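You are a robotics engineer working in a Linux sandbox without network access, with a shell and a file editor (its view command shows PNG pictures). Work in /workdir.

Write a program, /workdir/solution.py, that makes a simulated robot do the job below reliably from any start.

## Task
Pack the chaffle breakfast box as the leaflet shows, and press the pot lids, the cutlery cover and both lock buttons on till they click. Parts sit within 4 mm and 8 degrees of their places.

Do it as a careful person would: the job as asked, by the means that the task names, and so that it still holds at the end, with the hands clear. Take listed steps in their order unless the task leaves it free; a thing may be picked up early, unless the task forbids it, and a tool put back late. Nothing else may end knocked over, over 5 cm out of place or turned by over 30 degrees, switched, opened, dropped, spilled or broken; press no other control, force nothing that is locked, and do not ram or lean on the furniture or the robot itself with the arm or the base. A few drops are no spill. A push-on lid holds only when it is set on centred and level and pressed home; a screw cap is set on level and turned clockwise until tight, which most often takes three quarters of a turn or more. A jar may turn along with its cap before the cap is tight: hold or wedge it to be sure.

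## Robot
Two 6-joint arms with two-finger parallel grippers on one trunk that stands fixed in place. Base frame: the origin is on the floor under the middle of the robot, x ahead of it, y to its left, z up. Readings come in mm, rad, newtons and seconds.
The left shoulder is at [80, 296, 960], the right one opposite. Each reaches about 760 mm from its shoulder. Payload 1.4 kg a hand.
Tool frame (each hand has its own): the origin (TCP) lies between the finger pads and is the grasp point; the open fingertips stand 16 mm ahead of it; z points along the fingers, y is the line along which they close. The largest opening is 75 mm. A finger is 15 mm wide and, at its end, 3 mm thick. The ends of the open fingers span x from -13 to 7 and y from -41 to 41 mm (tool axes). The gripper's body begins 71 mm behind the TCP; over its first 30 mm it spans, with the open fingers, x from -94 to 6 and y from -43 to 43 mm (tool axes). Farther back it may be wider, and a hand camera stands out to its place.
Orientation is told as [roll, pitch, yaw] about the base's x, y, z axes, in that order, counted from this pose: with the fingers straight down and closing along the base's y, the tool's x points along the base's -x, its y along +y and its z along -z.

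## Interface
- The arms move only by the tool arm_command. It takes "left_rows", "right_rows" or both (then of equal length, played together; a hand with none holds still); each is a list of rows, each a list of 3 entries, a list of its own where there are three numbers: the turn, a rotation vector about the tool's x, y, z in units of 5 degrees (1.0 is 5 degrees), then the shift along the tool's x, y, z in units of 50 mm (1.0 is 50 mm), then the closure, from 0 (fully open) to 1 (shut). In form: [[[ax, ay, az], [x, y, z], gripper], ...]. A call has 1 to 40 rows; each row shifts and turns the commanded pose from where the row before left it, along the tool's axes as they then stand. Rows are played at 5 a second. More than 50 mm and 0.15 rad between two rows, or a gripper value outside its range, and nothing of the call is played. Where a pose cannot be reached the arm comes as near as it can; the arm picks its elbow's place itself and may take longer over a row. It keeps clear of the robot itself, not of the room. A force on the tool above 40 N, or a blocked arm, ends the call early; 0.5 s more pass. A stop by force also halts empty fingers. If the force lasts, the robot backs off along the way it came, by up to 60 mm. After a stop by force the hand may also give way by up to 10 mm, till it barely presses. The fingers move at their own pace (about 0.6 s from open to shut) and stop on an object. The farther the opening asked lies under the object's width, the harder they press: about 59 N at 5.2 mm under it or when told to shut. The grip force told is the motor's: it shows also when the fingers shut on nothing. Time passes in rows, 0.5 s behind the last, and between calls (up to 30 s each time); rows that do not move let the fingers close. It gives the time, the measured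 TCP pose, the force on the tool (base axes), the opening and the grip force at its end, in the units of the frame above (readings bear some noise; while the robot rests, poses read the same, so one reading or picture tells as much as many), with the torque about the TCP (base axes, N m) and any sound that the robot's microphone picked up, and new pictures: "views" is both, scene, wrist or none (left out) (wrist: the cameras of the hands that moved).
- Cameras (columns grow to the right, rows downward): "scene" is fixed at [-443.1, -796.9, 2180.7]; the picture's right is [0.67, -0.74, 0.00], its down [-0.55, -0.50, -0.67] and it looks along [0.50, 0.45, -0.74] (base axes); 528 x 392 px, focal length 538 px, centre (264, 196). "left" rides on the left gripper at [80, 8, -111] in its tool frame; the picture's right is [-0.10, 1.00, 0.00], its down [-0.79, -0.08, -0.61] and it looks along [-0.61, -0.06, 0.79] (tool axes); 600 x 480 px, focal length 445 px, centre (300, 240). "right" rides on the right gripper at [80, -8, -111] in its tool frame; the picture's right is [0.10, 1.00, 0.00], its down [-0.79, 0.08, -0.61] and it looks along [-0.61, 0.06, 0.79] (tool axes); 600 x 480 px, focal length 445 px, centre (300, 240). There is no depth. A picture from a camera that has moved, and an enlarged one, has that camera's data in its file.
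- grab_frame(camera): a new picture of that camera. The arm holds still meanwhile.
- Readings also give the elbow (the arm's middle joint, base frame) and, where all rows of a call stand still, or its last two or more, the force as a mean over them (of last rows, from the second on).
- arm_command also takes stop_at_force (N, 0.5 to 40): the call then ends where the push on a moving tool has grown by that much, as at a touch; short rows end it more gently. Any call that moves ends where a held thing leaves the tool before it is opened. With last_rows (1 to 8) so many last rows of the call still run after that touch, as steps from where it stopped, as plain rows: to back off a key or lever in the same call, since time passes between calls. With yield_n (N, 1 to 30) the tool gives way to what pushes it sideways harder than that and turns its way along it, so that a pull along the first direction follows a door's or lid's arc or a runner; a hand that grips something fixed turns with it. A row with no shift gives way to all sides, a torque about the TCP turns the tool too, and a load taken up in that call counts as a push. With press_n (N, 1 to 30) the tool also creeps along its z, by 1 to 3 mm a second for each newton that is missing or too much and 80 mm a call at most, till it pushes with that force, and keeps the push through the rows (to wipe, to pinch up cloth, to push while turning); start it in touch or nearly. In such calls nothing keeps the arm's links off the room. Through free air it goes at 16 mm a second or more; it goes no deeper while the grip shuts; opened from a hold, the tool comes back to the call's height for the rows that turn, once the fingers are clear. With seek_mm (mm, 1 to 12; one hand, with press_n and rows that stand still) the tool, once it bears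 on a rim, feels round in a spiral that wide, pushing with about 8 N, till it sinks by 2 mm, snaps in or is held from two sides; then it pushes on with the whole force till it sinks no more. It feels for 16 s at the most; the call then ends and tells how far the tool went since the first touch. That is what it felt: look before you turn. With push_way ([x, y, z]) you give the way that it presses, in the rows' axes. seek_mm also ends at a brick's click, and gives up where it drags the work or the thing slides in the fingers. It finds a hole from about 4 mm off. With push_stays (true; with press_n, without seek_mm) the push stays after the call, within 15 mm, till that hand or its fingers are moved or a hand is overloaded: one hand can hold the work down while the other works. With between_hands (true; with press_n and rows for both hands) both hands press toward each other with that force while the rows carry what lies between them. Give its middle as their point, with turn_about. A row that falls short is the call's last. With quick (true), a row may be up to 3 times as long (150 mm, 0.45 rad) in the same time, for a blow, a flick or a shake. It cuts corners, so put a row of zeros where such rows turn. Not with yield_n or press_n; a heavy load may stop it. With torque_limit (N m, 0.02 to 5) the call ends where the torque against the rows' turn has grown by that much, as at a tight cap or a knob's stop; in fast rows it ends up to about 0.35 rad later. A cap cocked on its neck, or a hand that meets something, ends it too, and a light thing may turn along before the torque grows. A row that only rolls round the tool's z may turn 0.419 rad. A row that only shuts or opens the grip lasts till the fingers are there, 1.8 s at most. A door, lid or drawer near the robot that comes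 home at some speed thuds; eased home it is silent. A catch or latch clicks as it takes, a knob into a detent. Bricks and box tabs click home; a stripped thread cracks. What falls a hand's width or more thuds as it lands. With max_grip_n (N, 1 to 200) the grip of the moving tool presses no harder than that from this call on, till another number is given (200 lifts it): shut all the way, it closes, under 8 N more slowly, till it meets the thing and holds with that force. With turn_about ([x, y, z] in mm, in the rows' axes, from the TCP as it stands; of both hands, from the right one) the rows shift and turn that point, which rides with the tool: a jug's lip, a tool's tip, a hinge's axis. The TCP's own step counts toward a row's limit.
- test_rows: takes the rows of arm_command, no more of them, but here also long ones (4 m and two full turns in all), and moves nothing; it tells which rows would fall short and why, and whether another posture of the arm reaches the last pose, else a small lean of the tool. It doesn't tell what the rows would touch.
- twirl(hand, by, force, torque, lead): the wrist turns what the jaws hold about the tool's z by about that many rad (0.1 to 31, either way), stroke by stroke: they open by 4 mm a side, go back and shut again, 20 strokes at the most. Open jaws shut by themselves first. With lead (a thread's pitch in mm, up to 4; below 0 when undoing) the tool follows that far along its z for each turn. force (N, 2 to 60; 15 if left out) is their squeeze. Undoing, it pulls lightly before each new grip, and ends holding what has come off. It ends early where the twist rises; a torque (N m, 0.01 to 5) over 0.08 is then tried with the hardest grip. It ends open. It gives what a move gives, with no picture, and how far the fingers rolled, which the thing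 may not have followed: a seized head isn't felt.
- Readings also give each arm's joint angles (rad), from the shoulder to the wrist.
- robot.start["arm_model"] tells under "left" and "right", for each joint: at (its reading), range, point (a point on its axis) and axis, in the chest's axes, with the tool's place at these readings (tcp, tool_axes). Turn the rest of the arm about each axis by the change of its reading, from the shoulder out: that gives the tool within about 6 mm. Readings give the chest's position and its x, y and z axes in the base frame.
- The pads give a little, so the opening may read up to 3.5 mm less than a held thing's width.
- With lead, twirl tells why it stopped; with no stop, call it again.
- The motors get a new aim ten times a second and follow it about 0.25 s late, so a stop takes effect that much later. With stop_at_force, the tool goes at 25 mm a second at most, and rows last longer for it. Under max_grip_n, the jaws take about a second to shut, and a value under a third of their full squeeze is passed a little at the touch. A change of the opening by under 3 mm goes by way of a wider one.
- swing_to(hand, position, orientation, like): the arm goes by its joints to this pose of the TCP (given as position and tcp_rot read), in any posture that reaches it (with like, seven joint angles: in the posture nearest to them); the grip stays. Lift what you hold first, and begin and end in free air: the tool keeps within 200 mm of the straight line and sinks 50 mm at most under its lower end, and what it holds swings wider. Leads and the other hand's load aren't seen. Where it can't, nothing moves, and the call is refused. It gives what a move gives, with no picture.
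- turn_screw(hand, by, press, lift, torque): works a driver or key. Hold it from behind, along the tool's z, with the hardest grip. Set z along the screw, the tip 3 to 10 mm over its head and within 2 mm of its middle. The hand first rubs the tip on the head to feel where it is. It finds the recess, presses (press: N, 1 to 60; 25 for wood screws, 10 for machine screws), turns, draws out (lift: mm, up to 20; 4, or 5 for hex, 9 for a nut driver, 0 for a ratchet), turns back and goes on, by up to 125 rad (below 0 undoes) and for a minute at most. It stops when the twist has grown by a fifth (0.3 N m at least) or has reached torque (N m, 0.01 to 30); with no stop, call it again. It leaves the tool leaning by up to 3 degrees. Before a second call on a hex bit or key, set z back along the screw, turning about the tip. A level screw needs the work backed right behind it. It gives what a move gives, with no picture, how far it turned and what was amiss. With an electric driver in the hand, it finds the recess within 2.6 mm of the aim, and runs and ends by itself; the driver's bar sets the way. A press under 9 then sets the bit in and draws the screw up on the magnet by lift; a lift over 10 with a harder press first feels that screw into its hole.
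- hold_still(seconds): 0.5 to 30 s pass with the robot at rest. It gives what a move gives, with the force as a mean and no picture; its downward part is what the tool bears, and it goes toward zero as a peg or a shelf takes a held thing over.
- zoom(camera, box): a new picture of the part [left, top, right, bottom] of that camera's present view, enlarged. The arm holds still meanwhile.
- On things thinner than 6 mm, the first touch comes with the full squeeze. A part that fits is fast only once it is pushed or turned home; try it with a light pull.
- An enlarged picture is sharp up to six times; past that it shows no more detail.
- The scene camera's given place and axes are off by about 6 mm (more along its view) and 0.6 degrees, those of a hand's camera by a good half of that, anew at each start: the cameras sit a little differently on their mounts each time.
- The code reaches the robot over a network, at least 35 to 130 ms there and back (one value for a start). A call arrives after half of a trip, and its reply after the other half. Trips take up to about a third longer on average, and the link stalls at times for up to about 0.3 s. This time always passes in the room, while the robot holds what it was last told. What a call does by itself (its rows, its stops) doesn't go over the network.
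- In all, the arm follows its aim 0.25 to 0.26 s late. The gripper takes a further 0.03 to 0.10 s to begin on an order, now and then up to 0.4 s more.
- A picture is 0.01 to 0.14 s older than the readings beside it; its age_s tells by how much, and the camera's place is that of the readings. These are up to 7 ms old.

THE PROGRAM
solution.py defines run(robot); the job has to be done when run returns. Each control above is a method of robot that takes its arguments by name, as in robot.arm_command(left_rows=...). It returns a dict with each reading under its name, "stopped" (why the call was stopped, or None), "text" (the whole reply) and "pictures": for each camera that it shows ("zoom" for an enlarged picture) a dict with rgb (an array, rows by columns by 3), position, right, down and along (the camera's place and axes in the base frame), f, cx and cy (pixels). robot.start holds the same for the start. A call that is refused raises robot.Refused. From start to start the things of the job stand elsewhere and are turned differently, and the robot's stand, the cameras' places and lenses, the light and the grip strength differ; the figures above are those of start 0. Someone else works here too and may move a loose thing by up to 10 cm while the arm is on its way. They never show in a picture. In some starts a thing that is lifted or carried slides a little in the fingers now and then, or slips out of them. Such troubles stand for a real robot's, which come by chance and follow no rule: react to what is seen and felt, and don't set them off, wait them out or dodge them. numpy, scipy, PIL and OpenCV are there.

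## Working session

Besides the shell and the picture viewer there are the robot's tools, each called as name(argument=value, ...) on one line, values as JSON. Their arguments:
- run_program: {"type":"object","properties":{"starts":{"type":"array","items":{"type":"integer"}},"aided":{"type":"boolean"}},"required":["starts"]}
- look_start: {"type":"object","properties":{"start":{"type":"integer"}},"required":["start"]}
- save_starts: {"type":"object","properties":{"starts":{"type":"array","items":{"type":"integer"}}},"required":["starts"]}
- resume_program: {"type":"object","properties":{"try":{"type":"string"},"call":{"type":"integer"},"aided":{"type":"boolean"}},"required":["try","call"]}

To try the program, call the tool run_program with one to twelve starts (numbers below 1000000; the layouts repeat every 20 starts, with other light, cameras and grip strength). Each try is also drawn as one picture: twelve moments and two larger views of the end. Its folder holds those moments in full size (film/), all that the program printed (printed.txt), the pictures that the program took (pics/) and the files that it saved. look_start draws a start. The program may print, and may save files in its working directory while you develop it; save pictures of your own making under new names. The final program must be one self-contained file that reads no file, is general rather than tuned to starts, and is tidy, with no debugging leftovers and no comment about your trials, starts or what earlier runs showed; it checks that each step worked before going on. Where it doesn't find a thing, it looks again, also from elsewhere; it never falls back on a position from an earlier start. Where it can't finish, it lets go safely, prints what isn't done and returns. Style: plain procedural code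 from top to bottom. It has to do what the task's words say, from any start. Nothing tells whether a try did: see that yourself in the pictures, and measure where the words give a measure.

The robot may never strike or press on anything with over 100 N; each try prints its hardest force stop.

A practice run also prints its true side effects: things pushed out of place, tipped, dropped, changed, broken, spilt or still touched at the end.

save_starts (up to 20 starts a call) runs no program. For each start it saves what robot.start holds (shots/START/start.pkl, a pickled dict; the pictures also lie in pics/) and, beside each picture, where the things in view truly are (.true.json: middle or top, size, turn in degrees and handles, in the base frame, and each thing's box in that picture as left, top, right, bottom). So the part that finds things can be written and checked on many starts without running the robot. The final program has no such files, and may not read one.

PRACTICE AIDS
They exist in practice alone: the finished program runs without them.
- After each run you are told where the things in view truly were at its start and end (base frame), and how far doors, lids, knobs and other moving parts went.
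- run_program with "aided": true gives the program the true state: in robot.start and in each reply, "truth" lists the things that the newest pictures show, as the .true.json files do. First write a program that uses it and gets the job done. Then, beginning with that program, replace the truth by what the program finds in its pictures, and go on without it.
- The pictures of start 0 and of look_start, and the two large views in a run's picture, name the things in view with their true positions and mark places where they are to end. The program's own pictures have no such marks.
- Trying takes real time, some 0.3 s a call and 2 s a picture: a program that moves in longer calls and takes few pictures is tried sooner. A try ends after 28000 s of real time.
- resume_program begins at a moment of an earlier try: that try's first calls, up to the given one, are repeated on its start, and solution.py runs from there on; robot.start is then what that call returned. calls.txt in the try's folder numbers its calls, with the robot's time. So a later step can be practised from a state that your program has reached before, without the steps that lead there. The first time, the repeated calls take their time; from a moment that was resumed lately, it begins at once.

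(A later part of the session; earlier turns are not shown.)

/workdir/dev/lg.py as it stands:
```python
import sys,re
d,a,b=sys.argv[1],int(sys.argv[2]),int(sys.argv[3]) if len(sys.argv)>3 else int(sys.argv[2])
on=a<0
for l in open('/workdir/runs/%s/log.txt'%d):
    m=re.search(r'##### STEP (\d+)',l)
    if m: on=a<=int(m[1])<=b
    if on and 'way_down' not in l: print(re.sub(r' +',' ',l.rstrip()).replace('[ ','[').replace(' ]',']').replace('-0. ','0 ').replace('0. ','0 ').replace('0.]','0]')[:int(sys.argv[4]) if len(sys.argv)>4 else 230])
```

View /tmp/m.png

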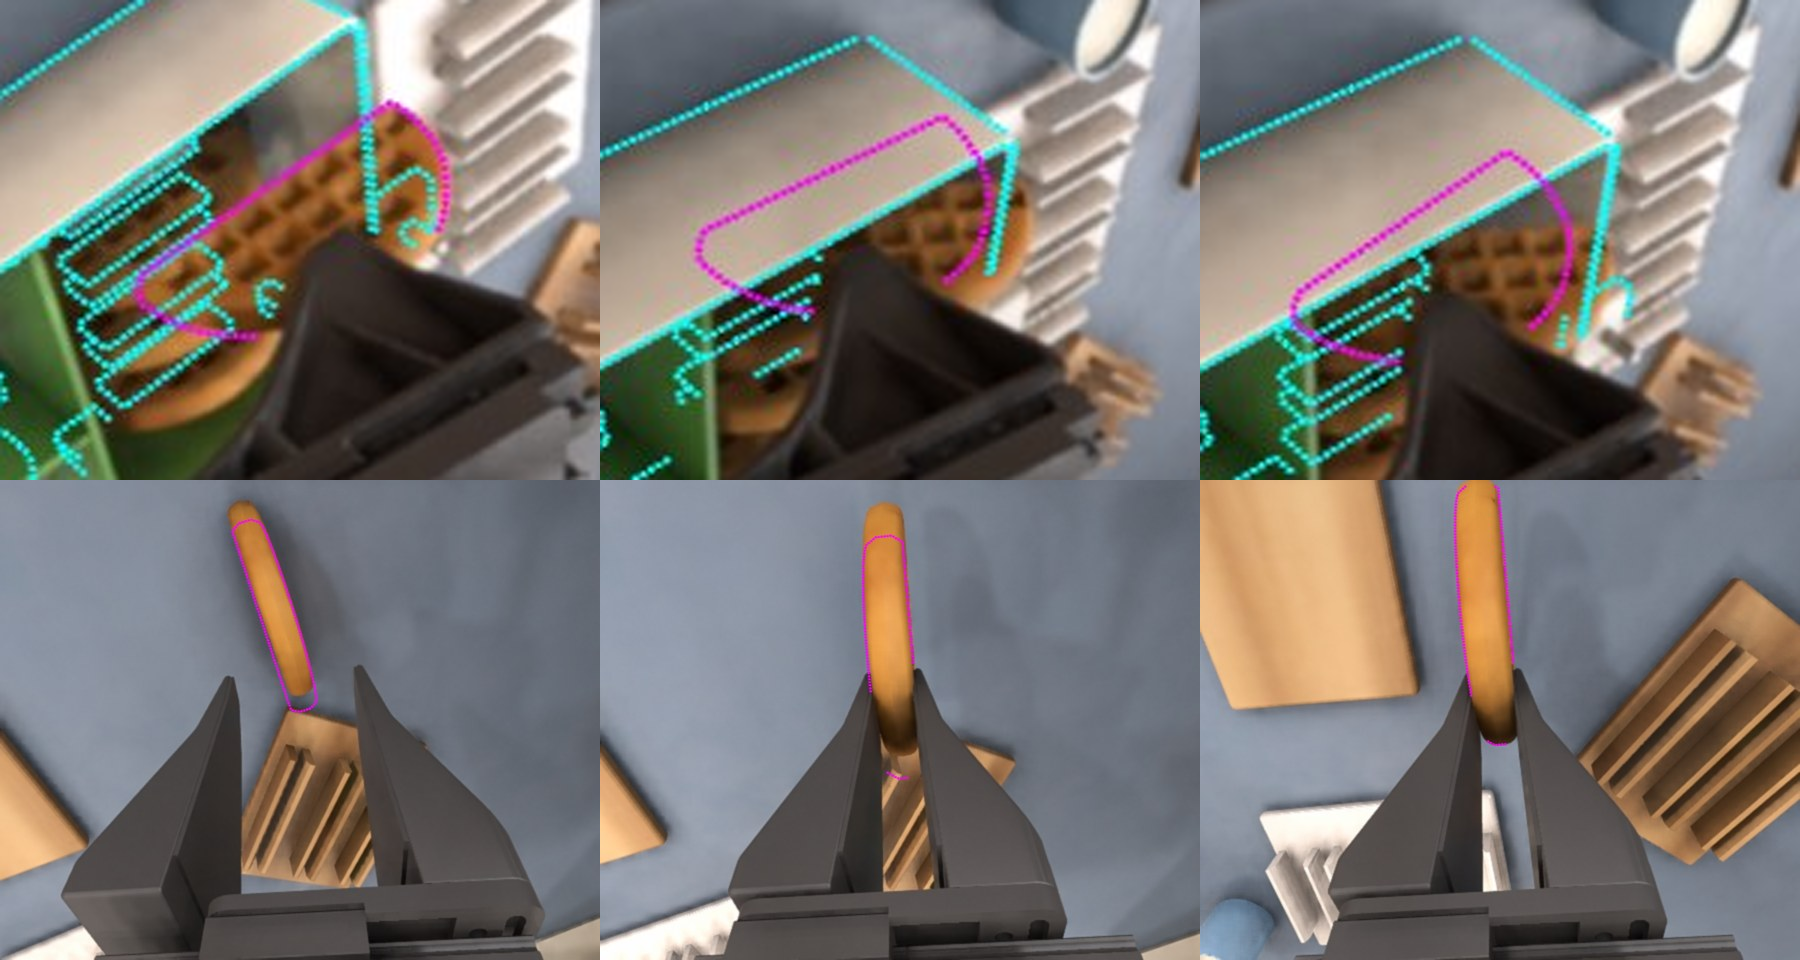

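```bash
cd /workdir; python3 dev/lg.py 022_start33 0 0 170 | grep -v "settle\|lower" | sed -n 1,70p | cut -c1-170 | tail -52; sed -n 88,195p src/e_vision.py
```

```text
 208.0 c138 p44 observe button s1.00 d[-0.4 -0.1 -0.2 0 0 0.4] warp [0 0 -0.5 0 0 0]
 214.2 c144 p44 grab -> opening 18.90
 215.8 c146 p45 set_down right button [430 -330 740] drop 0.00 lean0 roll0
 219.9 c148 p46 observe button s1.00 d[-0.8 0 -1.6 0 0.3 0.1] warp [0 0 0 0 0 -0]
 225.7 c153 p46 grab right box [550 -96. 779.] mark 9.15 which 1 span 10 lean1 roll0 at [1. -78. 53.] slant [0 0 0]
 232.8 c156 p47 observe box s0.75 d[0.5 -1. 0.1 0 -0.1 0.1] warp [0 0 0.2 0 -0.1 0]
 240.1 c162 p47 grab -> opening 9.80
 240.1 c162 p47 drag box [44. -177.1 -0.1 0 0 0] lean1 roll0
 249.6 c167 p47 drag -> [369. -127. 779.]
 251.0 c169 p48 observe box s0.77 d[-0.1 1.5 0 -0.1 0 0.4] warp [0 0.1 -0.1 0.1 0 -0]
 251.0 c169 p48 grab left short divider [688. 129. 775.] mark 3.48 which 0 span 23 UNSOUND lean52 roll8 at [-5. 0 50] slant [9. 0 41.]
 257.8 c172 p49 observe stand s0.90 d[0.7 2.9 0.1 0 0 -0.2] short divider s0.73 d[1.8 -0.6 0 0 0.1 -0.4] warp [0.8 -0.6 -0.3 0.1 0.1 -0]
 267.4 c179 p49 grab -> opening 2.30
 268.2 c180 p49 drag stand [-3.5 -44.4 0 0 0 -8.9] lean48 roll0
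 274.6 c185 p49 drag -> [683. 128. 752.]
 274.6 c185 p49 look_for stand
 288.2 c197 p55 find_again -> stand True [688. 129. 752.] -70.05
 288.2 c197 p55 observe stand s0.83 d[-0.2 -0.1 0.1 -0.1 0 -0.1] long divider s0.65 d[1.6 2.8 -1.1 0.1 -0.3 0.2] warp [0 0.1 0.4 0 0 0]
 288.2 c197 p55 observe stand s0.84 d[-0.1 0.1 0.1 -0.1 0.1 -0] short divider s0.60 d[8.3 2. 0.5 -1. 0 -0.2] warp [0 0.2 0.5 0 0 0]
 288.2 c197 p55 observe stand s0.86 d[-0.2 -0.1 0.1 -0.1 0 -0] short divider s0.98 d[-2.1 -1.1 0 -0.5 -0.3 0.1] warp [0 0.1 0.4 0 0 0]
 288.2 c197 p55 look_for -> [688. 129. 752.] [-0.01 0 1.]
 288.2 c197 p55 grab left short divider [654. 117. 775.] mark 6.71 which 0 span 5 lean52 roll2 at [0 0 44.] slant [3. 0 4.]
 299.6 c200 p56 observe stand s0.87 d[0.5 -0.4 0.1 0 0 -0.2] short divider s0.98 d[1.9 0.1 0.1 0.1 0 0] warp [0.3 0.1 0.1 0 0 -0]
 309.6 c210 p56 grab -> opening 1.90
 310.4 c211 p56 drag stand [-0.4 -5.8 0 0.1 0 -7.7] lean52 roll0
 317.2 c216 p56 drag -> [682. 129. 752.]
 317.2 c216 p56 look_for stand
 329.2 c226 p61 find_again -> stand False [682. 129. 752.] -74.62
 329.2 c226 p61 find_again -> stand False [682. 129. 752.] -74.62
 329.2 c226 p61 observe stand s0.89 d[1.4 0.2 0 0 0.1 1.7] long divider s0.84 d[-1.4 -9.6 -1.5 0.3 0.6 2.3] warp [-0.2 0.2 -0.3 0 0 -0.1]
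 329.2 c226 p61 observe stand s0.92 d[0.3 -0.2 0 0.1 0.1 0.1] short divider s0.93 d[-1.4 -6.5 -0.6 0.1 0 1.2] warp [-0.1 0 0 0 0.1 -0]
 329.2 c226 p61 observe stand s0.93 d[0 -0.1 0 0.1 0 -0] short divider s0.88 d[-3.2 0.3 -0.3 0.2 -0.2 -1.1] warp [0 0 0 0 0.1 -0]
 329.2 c226 p61 look_for -> [682. 127. 752.] [-0.02 0 1.]
 329.2 c226 p61 grab left short divider [648. 119. 775.] mark 6.14 which 0 span 3 lean40 roll0 at [-35. 0 58.] slant [0 0 0]
 340.2 c229 p62 observe stand s0.50 d[-1.3 0.5 -0.2 0 0 -0.5] short divider s0.98 d[-1.1 1. -0.2 0.1 0 -0.5] warp [0.8 0.1 -0.4 0 0.1 0]
 346.8 c235 p62 grab -> opening 2.00
 347.6 c236 p62 drag stand [0.4 -9.8 0 -0.1 0 4.1] lean39 roll0
 354.3 c241 p62 drag -> [673. 125. 752.]
 354.3 c241 p62 look_for stand
 365.3 c251 p67 find_again -> stand True [675. 125. 752.] -69.34
 365.3 c251 p67 observe stand s0.89 d[-0.1 0.1 0 0.1 0 0.1] long divider s0.77 d[-0.3 -1. 0.7 0.5 -0.2 -0.8] warp [-0.1 0 -0.1 0.1 0 -0]
 365.3 c251 p67 observe stand s0.89 d[0.1 0.3 0 0 0 -0] short divider s0.88 d[0.2 -0.1 0.4 -0.2 0 -0.9] warp [0 -0.1 -0.1 0 0 0]
 365.3 c251 p67 observe stand s0.90 d[0 0 0 0 0 0] short divider s0.81 d[0 -1.4 0.9 0 -0.1 0.6] warp [0 0 -0.1 0 0 0]
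 365.3 c251 p67 look_for -> [676. 126. 752.] [-0.01 0.02 1.]
 365.3 c251 p67 grab left long divider [697. 134. 773.] mark 9.15 which 0 span 3 lean63 roll2 at [-48. 0 50] slant [0 0 0]
 370.5 c254 p68 observe stand s1.00 d[0.2 -0.1 0.1 0 0 -0.3] long divider s0.65 d[1.4 -0.7 0.2 0 0 -0.6] warp [0.2 0 0.1 0 0 -0]
 379.0 c262 p68 grab -> opening 2.20
 380.6 c264 p69 set_down left long divider [371. -127. 743.] drop 0.00 lean63 roll0
 384.9 c266 p69 TEXT left hand out of reach, approached as far as the arm can: row 21 (row 21: the arm would meet the robot's body; short by 12.0 mm and 0.0 rad) q [1.264
 390.6 c267 p69 recover !!! the left arm stopped: out of reach [2.1, 21.7]
 390.6 c267 p69 set_down left long divider [371. -127. 743.] drop 0.00 lean63 roll0
 390.6 c268 p69 TEXT left hand out of reach, approached as far as the arm can: row 1 (row 1: the arm would meet the robot's body; short by 5.0 mm and 0.0 rad) q [1.262, 0
            cv2.fillConvexPoly(mask, cv2.convexHull(pixels(view, X).round().astype(np.int32)), 1)
    return mask


def solids_of(parts):
    return [s for p in parts for s in moved(p['pose'], KINDS[p['kind']]['solids'])]


def outline(view, pose, shape, blockers, spacing=5):
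    """Visible points of a part's outlines: place on the part, normal in the picture, colour."""
    M = inverse(view['pose']) @ pose
    found = []
    for corners, colour in shape['outlines']:
        X = apply(M, corners)
        if X[:, 2].min() < 15:
            continue
        u = pixels(view, X)
        start = cv2.convexHull(u.astype(np.float32), returnPoints=False)[:, 0]
        end = np.roll(start, -1)
        side = u[end] - u[start]
        length = norm(side) + 1e-9
        done = np.r_[0, np.cumsum(length)]
        s = np.arange(spacing / 2, done[-1], spacing)
        k = np.searchsorted(done, s) - 1
        t, near, far = (s - done[k]) / length[k], X[start[k], 2], X[end[k], 2]
        t = t * near / (t * near + (1 - t) * far)
        found.append(np.c_[corners[start[k]] + t[:, None] * (corners[end[k]] - corners[start[k]]),
                           side[k, 1] / length[k], -side[k, 0] / length[k],
                           np.full(len(s), list(COLOURS).index(colour) if colour else -1)])
    points = np.vstack(found + [np.zeros((0, 6))])
    X = apply(M, points[:, :3])
    half = np.array(view['codes'].shape[::-1]) / 2
    inside = (abs(pixels(view, X) - half) < half - 5).all(1)
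    points, X, eye = points[inside], apply(view['pose'], X[inside]), view['pose'][:3, 3]
    return points[~hidden(X, eye, moved(pose, shape['solids']) + view['robot'] + blockers)]


def linearised(view, pose, points):
    """Where outline points appear, and how they move along their normals when the part moves."""
    M = inverse(view['pose']) @ pose
    X, n = apply(M, points[:, :3]), points[:, 3:5]
    g = (np.c_[n, -(X[:, :2] * n).sum(1) / X[:, 2]] * view['f'] / X[:, 2:]) @ M[:3, :3]
    return pixels(view, X), np.c_[g, np.cross(points[:, :3], g)]


def edges(view, u, points, reach):
    """The way from each point to the likeliest edge along its normal (px), and its weight."""
    n, t = points[:, 3:5], np.arange(-reach - 3, reach + 4)
    line = (u[:, None] + t[:, None] * n[:, None]).astype(np.float32)
    aside = (1.5 * n[:, None, ::-1] * [-1, 1]).astype(np.float32)
    profile = sum(cv2.remap(view['soft'], line + k * aside, None, cv2.INTER_LINEAR, borderMode=cv2.BORDER_REPLICATE)
                  for k in (-1, 0, 1)) / np.float32(192)
    slope = norm(profile[:, 3:-1] - profile[:, 1:-3]) / 2
    g = slope[:, 1:-1]
    score = np.where((g >= slope[:, :-2]) & (g > slope[:, 2:]), np.minimum(g, 8 + 0.1 * g), 0)
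    codes = lookup(view['codes'], line)
    belongs = np.ones(g.shape)
    for index in np.unique(points[points[:, 5] >= 0, 5]):
        these = points[:, 5] == index
        p = COLOUR_TABLES[list(COLOURS)[int(index)]][codes[these]]
        inner = np.max([p[:, :-6], p[:, 1:-5], p[:, 2:-4]], 0)
        belongs[these] = 0.1 + 0.9 * inner * (1 - 0.3 * (p[:, 5:-1] + p[:, 6:]))
    score = score * belongs * np.exp(-(t[3:-3] / reach) ** 2)
    k, i = score.argmax(1), np.arange(len(u))
    before, peak, after = slope[i, k], slope[i, k + 1], slope[i, k + 2]
    way = t[k + 3] + np.clip(0.5 * (before - after) / (before - 2 * peak + after - 1e-9), -0.5, 0.5)
    return way, np.clip((peak - 1) / 3, 0, 1) * (score[i, k] > 0) * np.minimum(1, 2.5 * belongs[i, k])


def track(shape, pose, views, prior, reaches=(8, 5, 3, 2, 2), blockers=(), centre=None):
    """Fits a part's outlines to the edges in the views. The prior holds it near the centre pose.

    Each view may be off by its own slop. Returns the pose, the information that the pictures give about it,
    the share of the outline that lies on edges, the number of points that were to be seen,
    and for each view by itself its information and its pull on the pose.
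    """
    centre = pose if centre is None else centre
    apart = np.zeros((len(views), 6))
    for turn, reach in enumerate(reaches):
        if turn % 3 == 0:
            sets = [outline(view, pose @ screw(v), shape, list(blockers)) for view, v in zip(views, apart)]
        local, found = adjoint(inverse(pose)), []
        for k, (view, points) in enumerate(zip(views, sets)):
            if len(points) > 3:
                u, J = linearised(view, pose @ screw(apart[k]), points)
                found.append((k, J, *edges(view, u, points, reach), local @ view['slop'] @ local.T))
        if not found:
            return pose, np.zeros((6, 6)), 0., 0, []
        offset, before, step = unscrew(inverse(centre) @ pose), apart.copy(), np.zeros(6)
        for width in (0.7, 0.35, 0.25, 0.25):
            terms, evidence = [], []
            for k, J, way, weight, slop in found:
                w = weight / (1 + ((way - J @ (step + apart[k] - before[k])) / (reach * width)) ** 2) / (0.6 * reach) ** 2
                H = J.T @ (J * w[:, None])
                evidence.append((views[k], H, J.T @ (w * way) + H @ before[k]))
                terms.append(np.linalg.solve(np.eye(6) + H @ slop, np.c_[H, evidence[-1][2]]))
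            information, pull = np.sum(terms, 0)[:, :6], np.sum(terms, 0)[:, 6]
            step = np.linalg.solve(information + prior, pull - prior @ offset)
            for (k, *_, slop), term in zip(found, terms):
                apart[k] = slop @ (term[:, 6] - term[:, :6] @ step)
        pose = pose @ screw(step)
    fits = np.concatenate([weight * (abs(way - J @ (step + apart[k] - before[k])) < 1.2) for k, J, way, weight, _ in found])
    return pose, information, fits.mean(), len(fits), [(view, H, pull - H @ step) for view, H, pull in evidence]


COMPASS = np.float32([np.cos(np.arange(20) * np.pi / 10), np.sin(np.arange(20) * np.pi / 10)])
```

```bash
cd /workdir; ls; wc -l src/*
```

```text
ck
dev
pics
runs
shots
solution.py
src
start0
states
   145 src/a_geometry.py
   126 src/b_models.py
   229 src/c_arm.py
   201 src/d_space.py
   346 src/e_vision.py
   140 src/f_looking.py
   211 src/g_finding.py
   331 src/h_grips.py
   250 src/i_observing.py
   323 src/j_handling.py
   306 src/k_job.py
  2608 total
```

```bash
cd /workdir; cat src/a_geometry.py src/b_models.py
```

```text
"""Packs the chaffle breakfast box.

Lengths are in mm and poses are 4 x 4 matrices in the base frame. The box serves to calibrate
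both arms. Parts are found by colour and tracked by their outlines; every pick and every
placing is planned against a height map of the table and checked in new pictures.
"""
import contextlib
import itertools
import re

import cv2
import numpy as np
from scipy.linalg import block_diag
from scipy.spatial import ConvexHull
from scipy.spatial.transform import Rotation

DEG = np.pi / 180
RANDOM = np.random.default_rng(0)


class Setback(Exception):
    """A step did not work and has to be tried anew."""


TROUBLES = (Setback, ValueError, IndexError, cv2.error)      # the others come of fits and plans with nothing to go on


# ---------------------------------------------------------------- poses

def shift(x=0., y=0., z=0.):
    p = np.stack(np.broadcast_arrays(x, y, z), -1)
    M = np.tile(np.eye(4), p.shape[:-1] + (1, 1))
    M[..., :3, 3] = p
    return M


def about(axis, angle):
    i, j = (axis + 1) % 3, (axis + 2) % 3
    M = np.tile(np.eye(4), np.shape(angle) + (1, 1))
    M[..., i, i] = M[..., j, j] = np.cos(angle)
    M[..., j, i] = np.sin(angle)
    M[..., i, j] = -M[..., j, i]
    return M


def screw(v):
    """The pose for a shift v[:3] and a rotation vector v[3:]."""
    v = np.array(v, float)
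    M = shift(v[..., 0], v[..., 1], v[..., 2])
    M[..., :3, :3] = Rotation.from_rotvec(v[..., 3:]).as_matrix()
    return M


def unscrew(M):
    return np.concatenate([M[..., :3, 3], Rotation.from_matrix(M[..., :3, :3]).as_rotvec()], -1)


def inverse(M):
    out = M.copy()
    out[..., :3, :3] = np.swapaxes(M[..., :3, :3], -1, -2)
    out[..., :3, 3:] = -out[..., :3, :3] @ M[..., :3, 3:]
    return out


def apply(M, points):
    return np.asarray(points, float) @ np.swapaxes(M[..., :3, :3], -1, -2) + M[..., None, :3, 3]


def adjoint(M):
    R = M[:3, :3]
    return np.block([[R, np.cross(M[:3, 3], R.T).T], [np.zeros((3, 3)), R]])


def norm(v):
    return np.linalg.norm(v, axis=-1)


def unit(v):
    return v / (norm(v)[..., None] + 1e-12)


def heading(M):
    return np.arctan2(M[..., 1, 0], M[..., 0, 0])


def weights(*sigmas):
    """The information matrix for three shifts (mm) and three turns (degrees)."""
    return np.diag(1 / (np.array(sigmas) * [1, 1, 1, DEG, DEG, DEG]) ** 2)


# ---------------------------------------------------------------- convex shapes

def block(x0, x1, y0, y1, z0, z1):
    return np.array(list(itertools.product((x0, x1), (y0, y1), (z0, z1))), float)


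def disc(r, heights, x=0., y=0., n=32):
    a = np.arange(n) * 2 * np.pi / n
    return np.vstack([np.c_[x + r * np.cos(a), y + r * np.sin(a), np.full(n, z)] for z in heights])


def rounded(corners, r):
    """A convex body grown by a radius."""
    points = (corners[:, None] + 1.04 * r * unit(directions(-1, 0, 1))).reshape(-1, 3)
    return points[ConvexHull(points).vertices]


def directions(*steps):
    return np.array([d for d in itertools.product(steps, repeat=3) if any(d)], float)


def panel(x0, x1, y0, y1, z):
    return block(x0, x1, y0, y1, z, z)[::2]


def solid(corners, grow=0.):
    """The bounding planes and the corners of a convex body."""
    planes = np.unique(np.round(ConvexHull(corners).equations, 4), axis=0)
    return planes - [0, 0, 0, grow], corners


def moved(M, solids):
    back = inverse(M)
    return [(planes @ back, apply(M, corners)) for planes, corners in solids]


def hidden(points, eye, solids):
    """Which points the solids hide from the eye."""
    if not len(points):
        return np.zeros(0, bool)
    length = norm(eye - points)
    rays = (eye - points) / length[:, None]
    ends = np.c_[np.vstack([points.min(0), points.max(0), eye])]
    low, high = ends.min(0) - 12, ends.max(0) + 12
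    near = [planes for planes, corners in solids if (corners.max(0) > low).all() and (corners.min(0) < high).all()]
    if not near:
        return np.zeros(len(points), bool)
    starts = np.cumsum([0] + [len(p) for p in near[:-1]])
    planes = np.vstack(near)
    slope = planes[:, :3] @ rays.T
    t = -(planes[:, :3] @ points.T + planes[:, 3:]) / np.where(abs(slope) < 1e-9, 1e-9, slope)
    enter = np.maximum.reduceat(np.where(slope <= -1e-9, t, 0.6), starts)
    leave = np.minimum.reduceat(np.where(slope > -1e-9, t, length), starts)
    return (np.minimum(leave, length) > np.maximum(enter, 0.6)).any(0)


# ---------------------------------------------------------------- what the parts look like

# Hue (degrees) and strength are measured from the table's own colour; brightness is on a log scale.
COLOURS = {      # hue from, to; strength from, to; brightness from
    'table': (-360, 720, -1, 0.085, 3.9), 'white': (25, 85, 0.115, 0.38, 4.3), 'green': (92, 130, 0.4, 9, 0),
    'teal': (155, 185, 0.3, 9, 0), 'blue': (192, 230, 0.22, 9, 0), 'pale blue': (175, 240, 0.085, 0.33, 4.3),
    'yellow': (67, 90, 0.7, 9, 0), 'orange': (39, 66, 0.82, 9, 0), 'golden': (46, 69, 0.66, 1.3, 0),
    'brown': (21, 42, 0.42, 0.98, 0), 'red': (-8, 20, 0.55, 9, 0), 'wood': (40, 78, 0.3, 0.8, 0),
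    'warm': (5, 75, 0.25, 9, 0), 'greenish': (85, 150, 0.12, 9, 0), 'pale': (-360, 720, 0.07, 0.36, 3.8)}


def kind(colour, pieces, lines=(), spin=None, flip=True, lying=(), **more):
    """A part of convex pieces that stands on its origin; lines are further edges to be seen on it.

    It looks alike when turned about its spin axis, and with flip when turned end for end.
    It can also lie rolled over by the angles in lying.
    """
    hull = np.vstack(pieces)
    size, middle = np.ptp(hull, axis=0), (hull.min(0) + hull.max(0)) / 2
    alike = about(2, np.array([0, np.pi] if flip and spin != 2 else [0.]))
    if spin is not None:
        alike = (alike[:, None] @ shift(*middle) @ about(spin, np.arange(0, 360, 5) * DEG) @ shift(*-middle)).reshape(-1, 4, 4)
    rests = about(0, np.array([0., *lying]) * DEG) @ shift(*-middle)
    rests[:, 2, 3] -= apply(rests, hull)[..., 2].min(1)
    few = hull[np.unique((hull @ (directions(-3, -1, 0, 1, 3) / size).T).argmax(0))]
    cloud = np.vstack([few] + [(few + np.roll(few, k, 0)) / 2 for k in (1, 3)])
    return {'colour': colour, 'sign': (colour, 0.5), 'solids': [solid(corners, -0.3) for corners in pieces], 'hull': few, 'cloud': cloud,
            'outlines': [(corners, colour) for corners in pieces] + [(corners, None) for corners in lines],
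            'size': size, 'middle': middle, 'spin': spin, 'flip': flip and spin != 2, 'alike': alike, 'rests': rests, **more}


def tub(a, b, r, heights):
    return np.vstack([disc(r, heights, n=12) + [x, y, 0] for x in (a - r, r - a) for y in (b - r, r - b)])


def slot(x, y, length, gap, thick, top, foot=3.):
    """Two ribs with chamfered tops, running along x."""
    section = [(0, foot), (thick, foot), (thick, top), (thick - 0.4, top), (0, top - 3.7)]
    return [np.array([(x + e * length / 2, y + s * (gap / 2 + v), z) for e in (1, -1) for v, z in section]) for s in (1, -1)]


def turned(profile, n=32):
    """A round body from pairs of radius and height."""
    return np.vstack([disc(r, (z,), n=n) for r, z in profile])


FLOOR, RIM = 3., 61.2
CHAFFLE_ROWS, SAUSAGE_ROWS, DIVIDER_ROWS = (26, -2, -30, -58), (-27.7, -62), (48, -5)
RINGS, RING_ROW, PINS = (29.7, 81.7), 38.3, (-123.3, 123.3)


def box_kind():
    a, b, wall = 111., 82.8, 2.5
    ribs = [rib for y in CHAFFLE_ROWS for rib in slot(-55.2, y, 50.2, 15.5, 2.4, 18)]
    ribs += [rib for y in SAUSAGE_ROWS for rib in slot(55.2, y, 40, 22.5, 2.4, 11.9)]
    for s, y in zip((-1, 1), DIVIDER_ROWS):
        ribs += slot(s * 17, y, 18, 4.3, 2.6, 17.4) + slot(s * (a - wall - 3.1), y, 6.2, 4.3, 2.6, 54.8)
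        ribs += [rib[:, [1, 0, 2]] for rib in slot(s * (b - wall - 3.1), 0, 6.2, 4.3, 2.6, 54.8)]
    tabs = [rounded(block(s * (a - 1), s * 133, -12.4, 12.4, 54.4, 59.8), 1.2) for s in (1, -1)]
    pins = [turned([(3, RIM), (3, 73.7), (1.4, 76.6)], 12) + [x, 0, 0] for x in PINS]
    rings = [disc(23.3, (FLOOR, 10.1), x, RING_ROW) for x in RINGS]
    walls = [block(-a + 2, a - 2, s * (b - wall), s * (b - 0.2), 0.5, RIM - 0.3) for s in (1, -1)]
    walls += [block(s * (a - wall), s * (a - 0.2), -b + 2, b - 2, 0.5, RIM - 0.3) for s in (1, -1)]
    profile = ((1.9, 0), (0.6, 0.6), (0, 1.9), (0, RIM - 1.3), (0.4, RIM - 0.4), (1.3, RIM))
    outlines = [(np.vstack([tub(a - k, b - k, 5.5 - k, (z,)) for k, z in profile]), 'white'), (tub(a - 2.15, b - 2.15, 4, (RIM - 0.4,)), None)]
    outlines += list(zip(rings + tabs, ('orange', 'pale blue', 'white', 'white'))) + [(c, None) for c in pins + ribs]
    return kind('white', walls + ribs + tabs + pins + [block(-a + 2, a - 2, -b + 2, b - 2, 0.5, FLOOR - 0.5)],
                outlines=outlines, hull=block(-a, a, -b, b, 0, RIM))


def divider(length):
    return np.vstack([block(-length / 2, length / 2, -1.5, 1.5, 3, 54), block(3 - length / 2, length / 2 - 3, -1.5, 1.5, 0, 0)])


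def chaffle_kind():
    a = np.linspace(0, np.pi, 17)
    body = np.vstack([np.c_[r * np.cos(a), np.full(17, y), r * np.sin(a)] for r, y in ((44.1, -6.4), (46.4, -2.8), (46.4, 2.8), (44.1, 6.4))])
    return kind('golden', [body], lying=[90], outlines=[(body, 'warm')])


def sausage_kind():
    profile = [(r, s * x) for s in (1, -1) for r, x in ((9.9, 37.5), (7.5, 44), (2.9, 46.3))]
    return kind('brown', [turned(profile, 16)[:, ::-1] + [0, 0, 9.7]], spin=0)


def lid_kind():
    tabs = [block(s * 110.3, s * 134, -13.6, 13.6, 0, 4.9) for s in (1, -1)]
    plate, tray = block(-110.8, 110.8, -82.7, 82.7, 0, 4.2), block(-77.7, 77.7, -24.8, 24.8, 4.2, 16.7)
    walls = [block(-77.7, 77.7, y - 1.3, y + 1.3, 4.2, 16.7) for y in (-23.5, 0, 23.5)]
    walls += [block(s * 75.1, s * 77.7, -24.8, 24.8, 4.2, 16.7) for s in (1, -1)]
    lines = [tray, tray[1::2]] + [disc(4.1, (4.9,), x) for x in PINS] + [panel(-75.1, 75.1, s * 1.3, s * 22.2, 16.7) for s in (1, -1)]
    return kind('teal', [plate] + tabs + walls, outlines=[(c, 'teal') for c in [plate] + tabs] + [(c, None) for c in lines], hull=plate)


def cutlery_kind(colour, head):
    pieces = [rounded(block(-69.5, 19.5, -3.9, 3.9, 1.5, 7.5), 1.5), block(20, 37, -3.2, 3.2, 0.3, 4), head]
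    return kind(colour, pieces, flip=False, hull=block(-71, 71, -5.4, 5.4, 0, 8))


def rack_kind():
    ribs = [rib for y in (-48, -16, 16, 48) for rib in slot(0, y, 60, 16, 2.5, 22, 6)]
    base = block(-50.5, 50.5, -63, 63, 0, 6)
    return kind('white', [base] + ribs, outlines=[(base, 'white')] + [(rib, None) for rib in ribs], sign=('white', 0.25))


BEARERS = ('rack', 'board', 'stand', 'lid', 'cover')
STAND = [block(-60, 60, -48, 48, 0, 8)] + [rib for y in (-32, 0, 32) for rib in slot(0, y, 83, 4, 4, 24, 8)]
IN_STAND = [('long divider', shift(0, 32, 8)), ('short divider', shift(0, 0, 8)), ('short divider', shift(0, -32, 8))]
KINDS = {
    'box': box_kind(), 'rack': rack_kind(), 'stand': kind('wood', STAND, outlines=[(STAND[0], 'wood')]),
    'board': kind('wood', [block(-57, 57, -44, 44, 0, 9)]),
    'long divider': kind('green', [divider(157)], lying=[90], outlines=[(divider(157), 'greenish')]),
    'short divider': kind('green', [divider(103)], lying=[90], outlines=[(divider(103), 'greenish')]),
    'dividers': kind('green', [divider(length) + [0, y, 8] for length, y in ((157, 32), (103, 0), (103, -32))], flip=False),
    'sausage': sausage_kind(), 'chaffle': chaffle_kind(), 'lid': lid_kind(),
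    'ice pack': kind('blue', [rounded(block(-41.7, 41.7, -7.6, 7.6, 4.3, 48.7), 4.3)], lying=[90]),
    'syrup pot': kind('warm', [disc(19.1, (0, 37.6))], [disc(17.7, (37.6,))], spin=2, full=True),
    'cheese pot': kind('pale', [disc(19.1, (0, 37.6))], [disc(17.7, (37.6,))], spin=2, full=True, sign=('white', 0.85)),
    'pot lid': kind('green', [turned([(22.6, 0), (22.6, 9), (22, 10.7)])], spin=2),
    'button': kind('red', [turned([(10, 0), (10, 12.4), (9.55, 14.3)], 24)], spin=2),
    'fork': cutlery_kind('yellow', block(35.3, 71, -9, 9, 0.5, 3.5)),
    'spoon': cutlery_kind('orange', disc(1, (1.5, 4.5)) * [18, 9, 1] + [53, 0, 0]),
    'cover': kind('white', [block(-81.8, 81.8, -28.6, 28.6, 0, 11.6)])}
KINDS['dividers']['rests'] = np.eye(4)[None]
```

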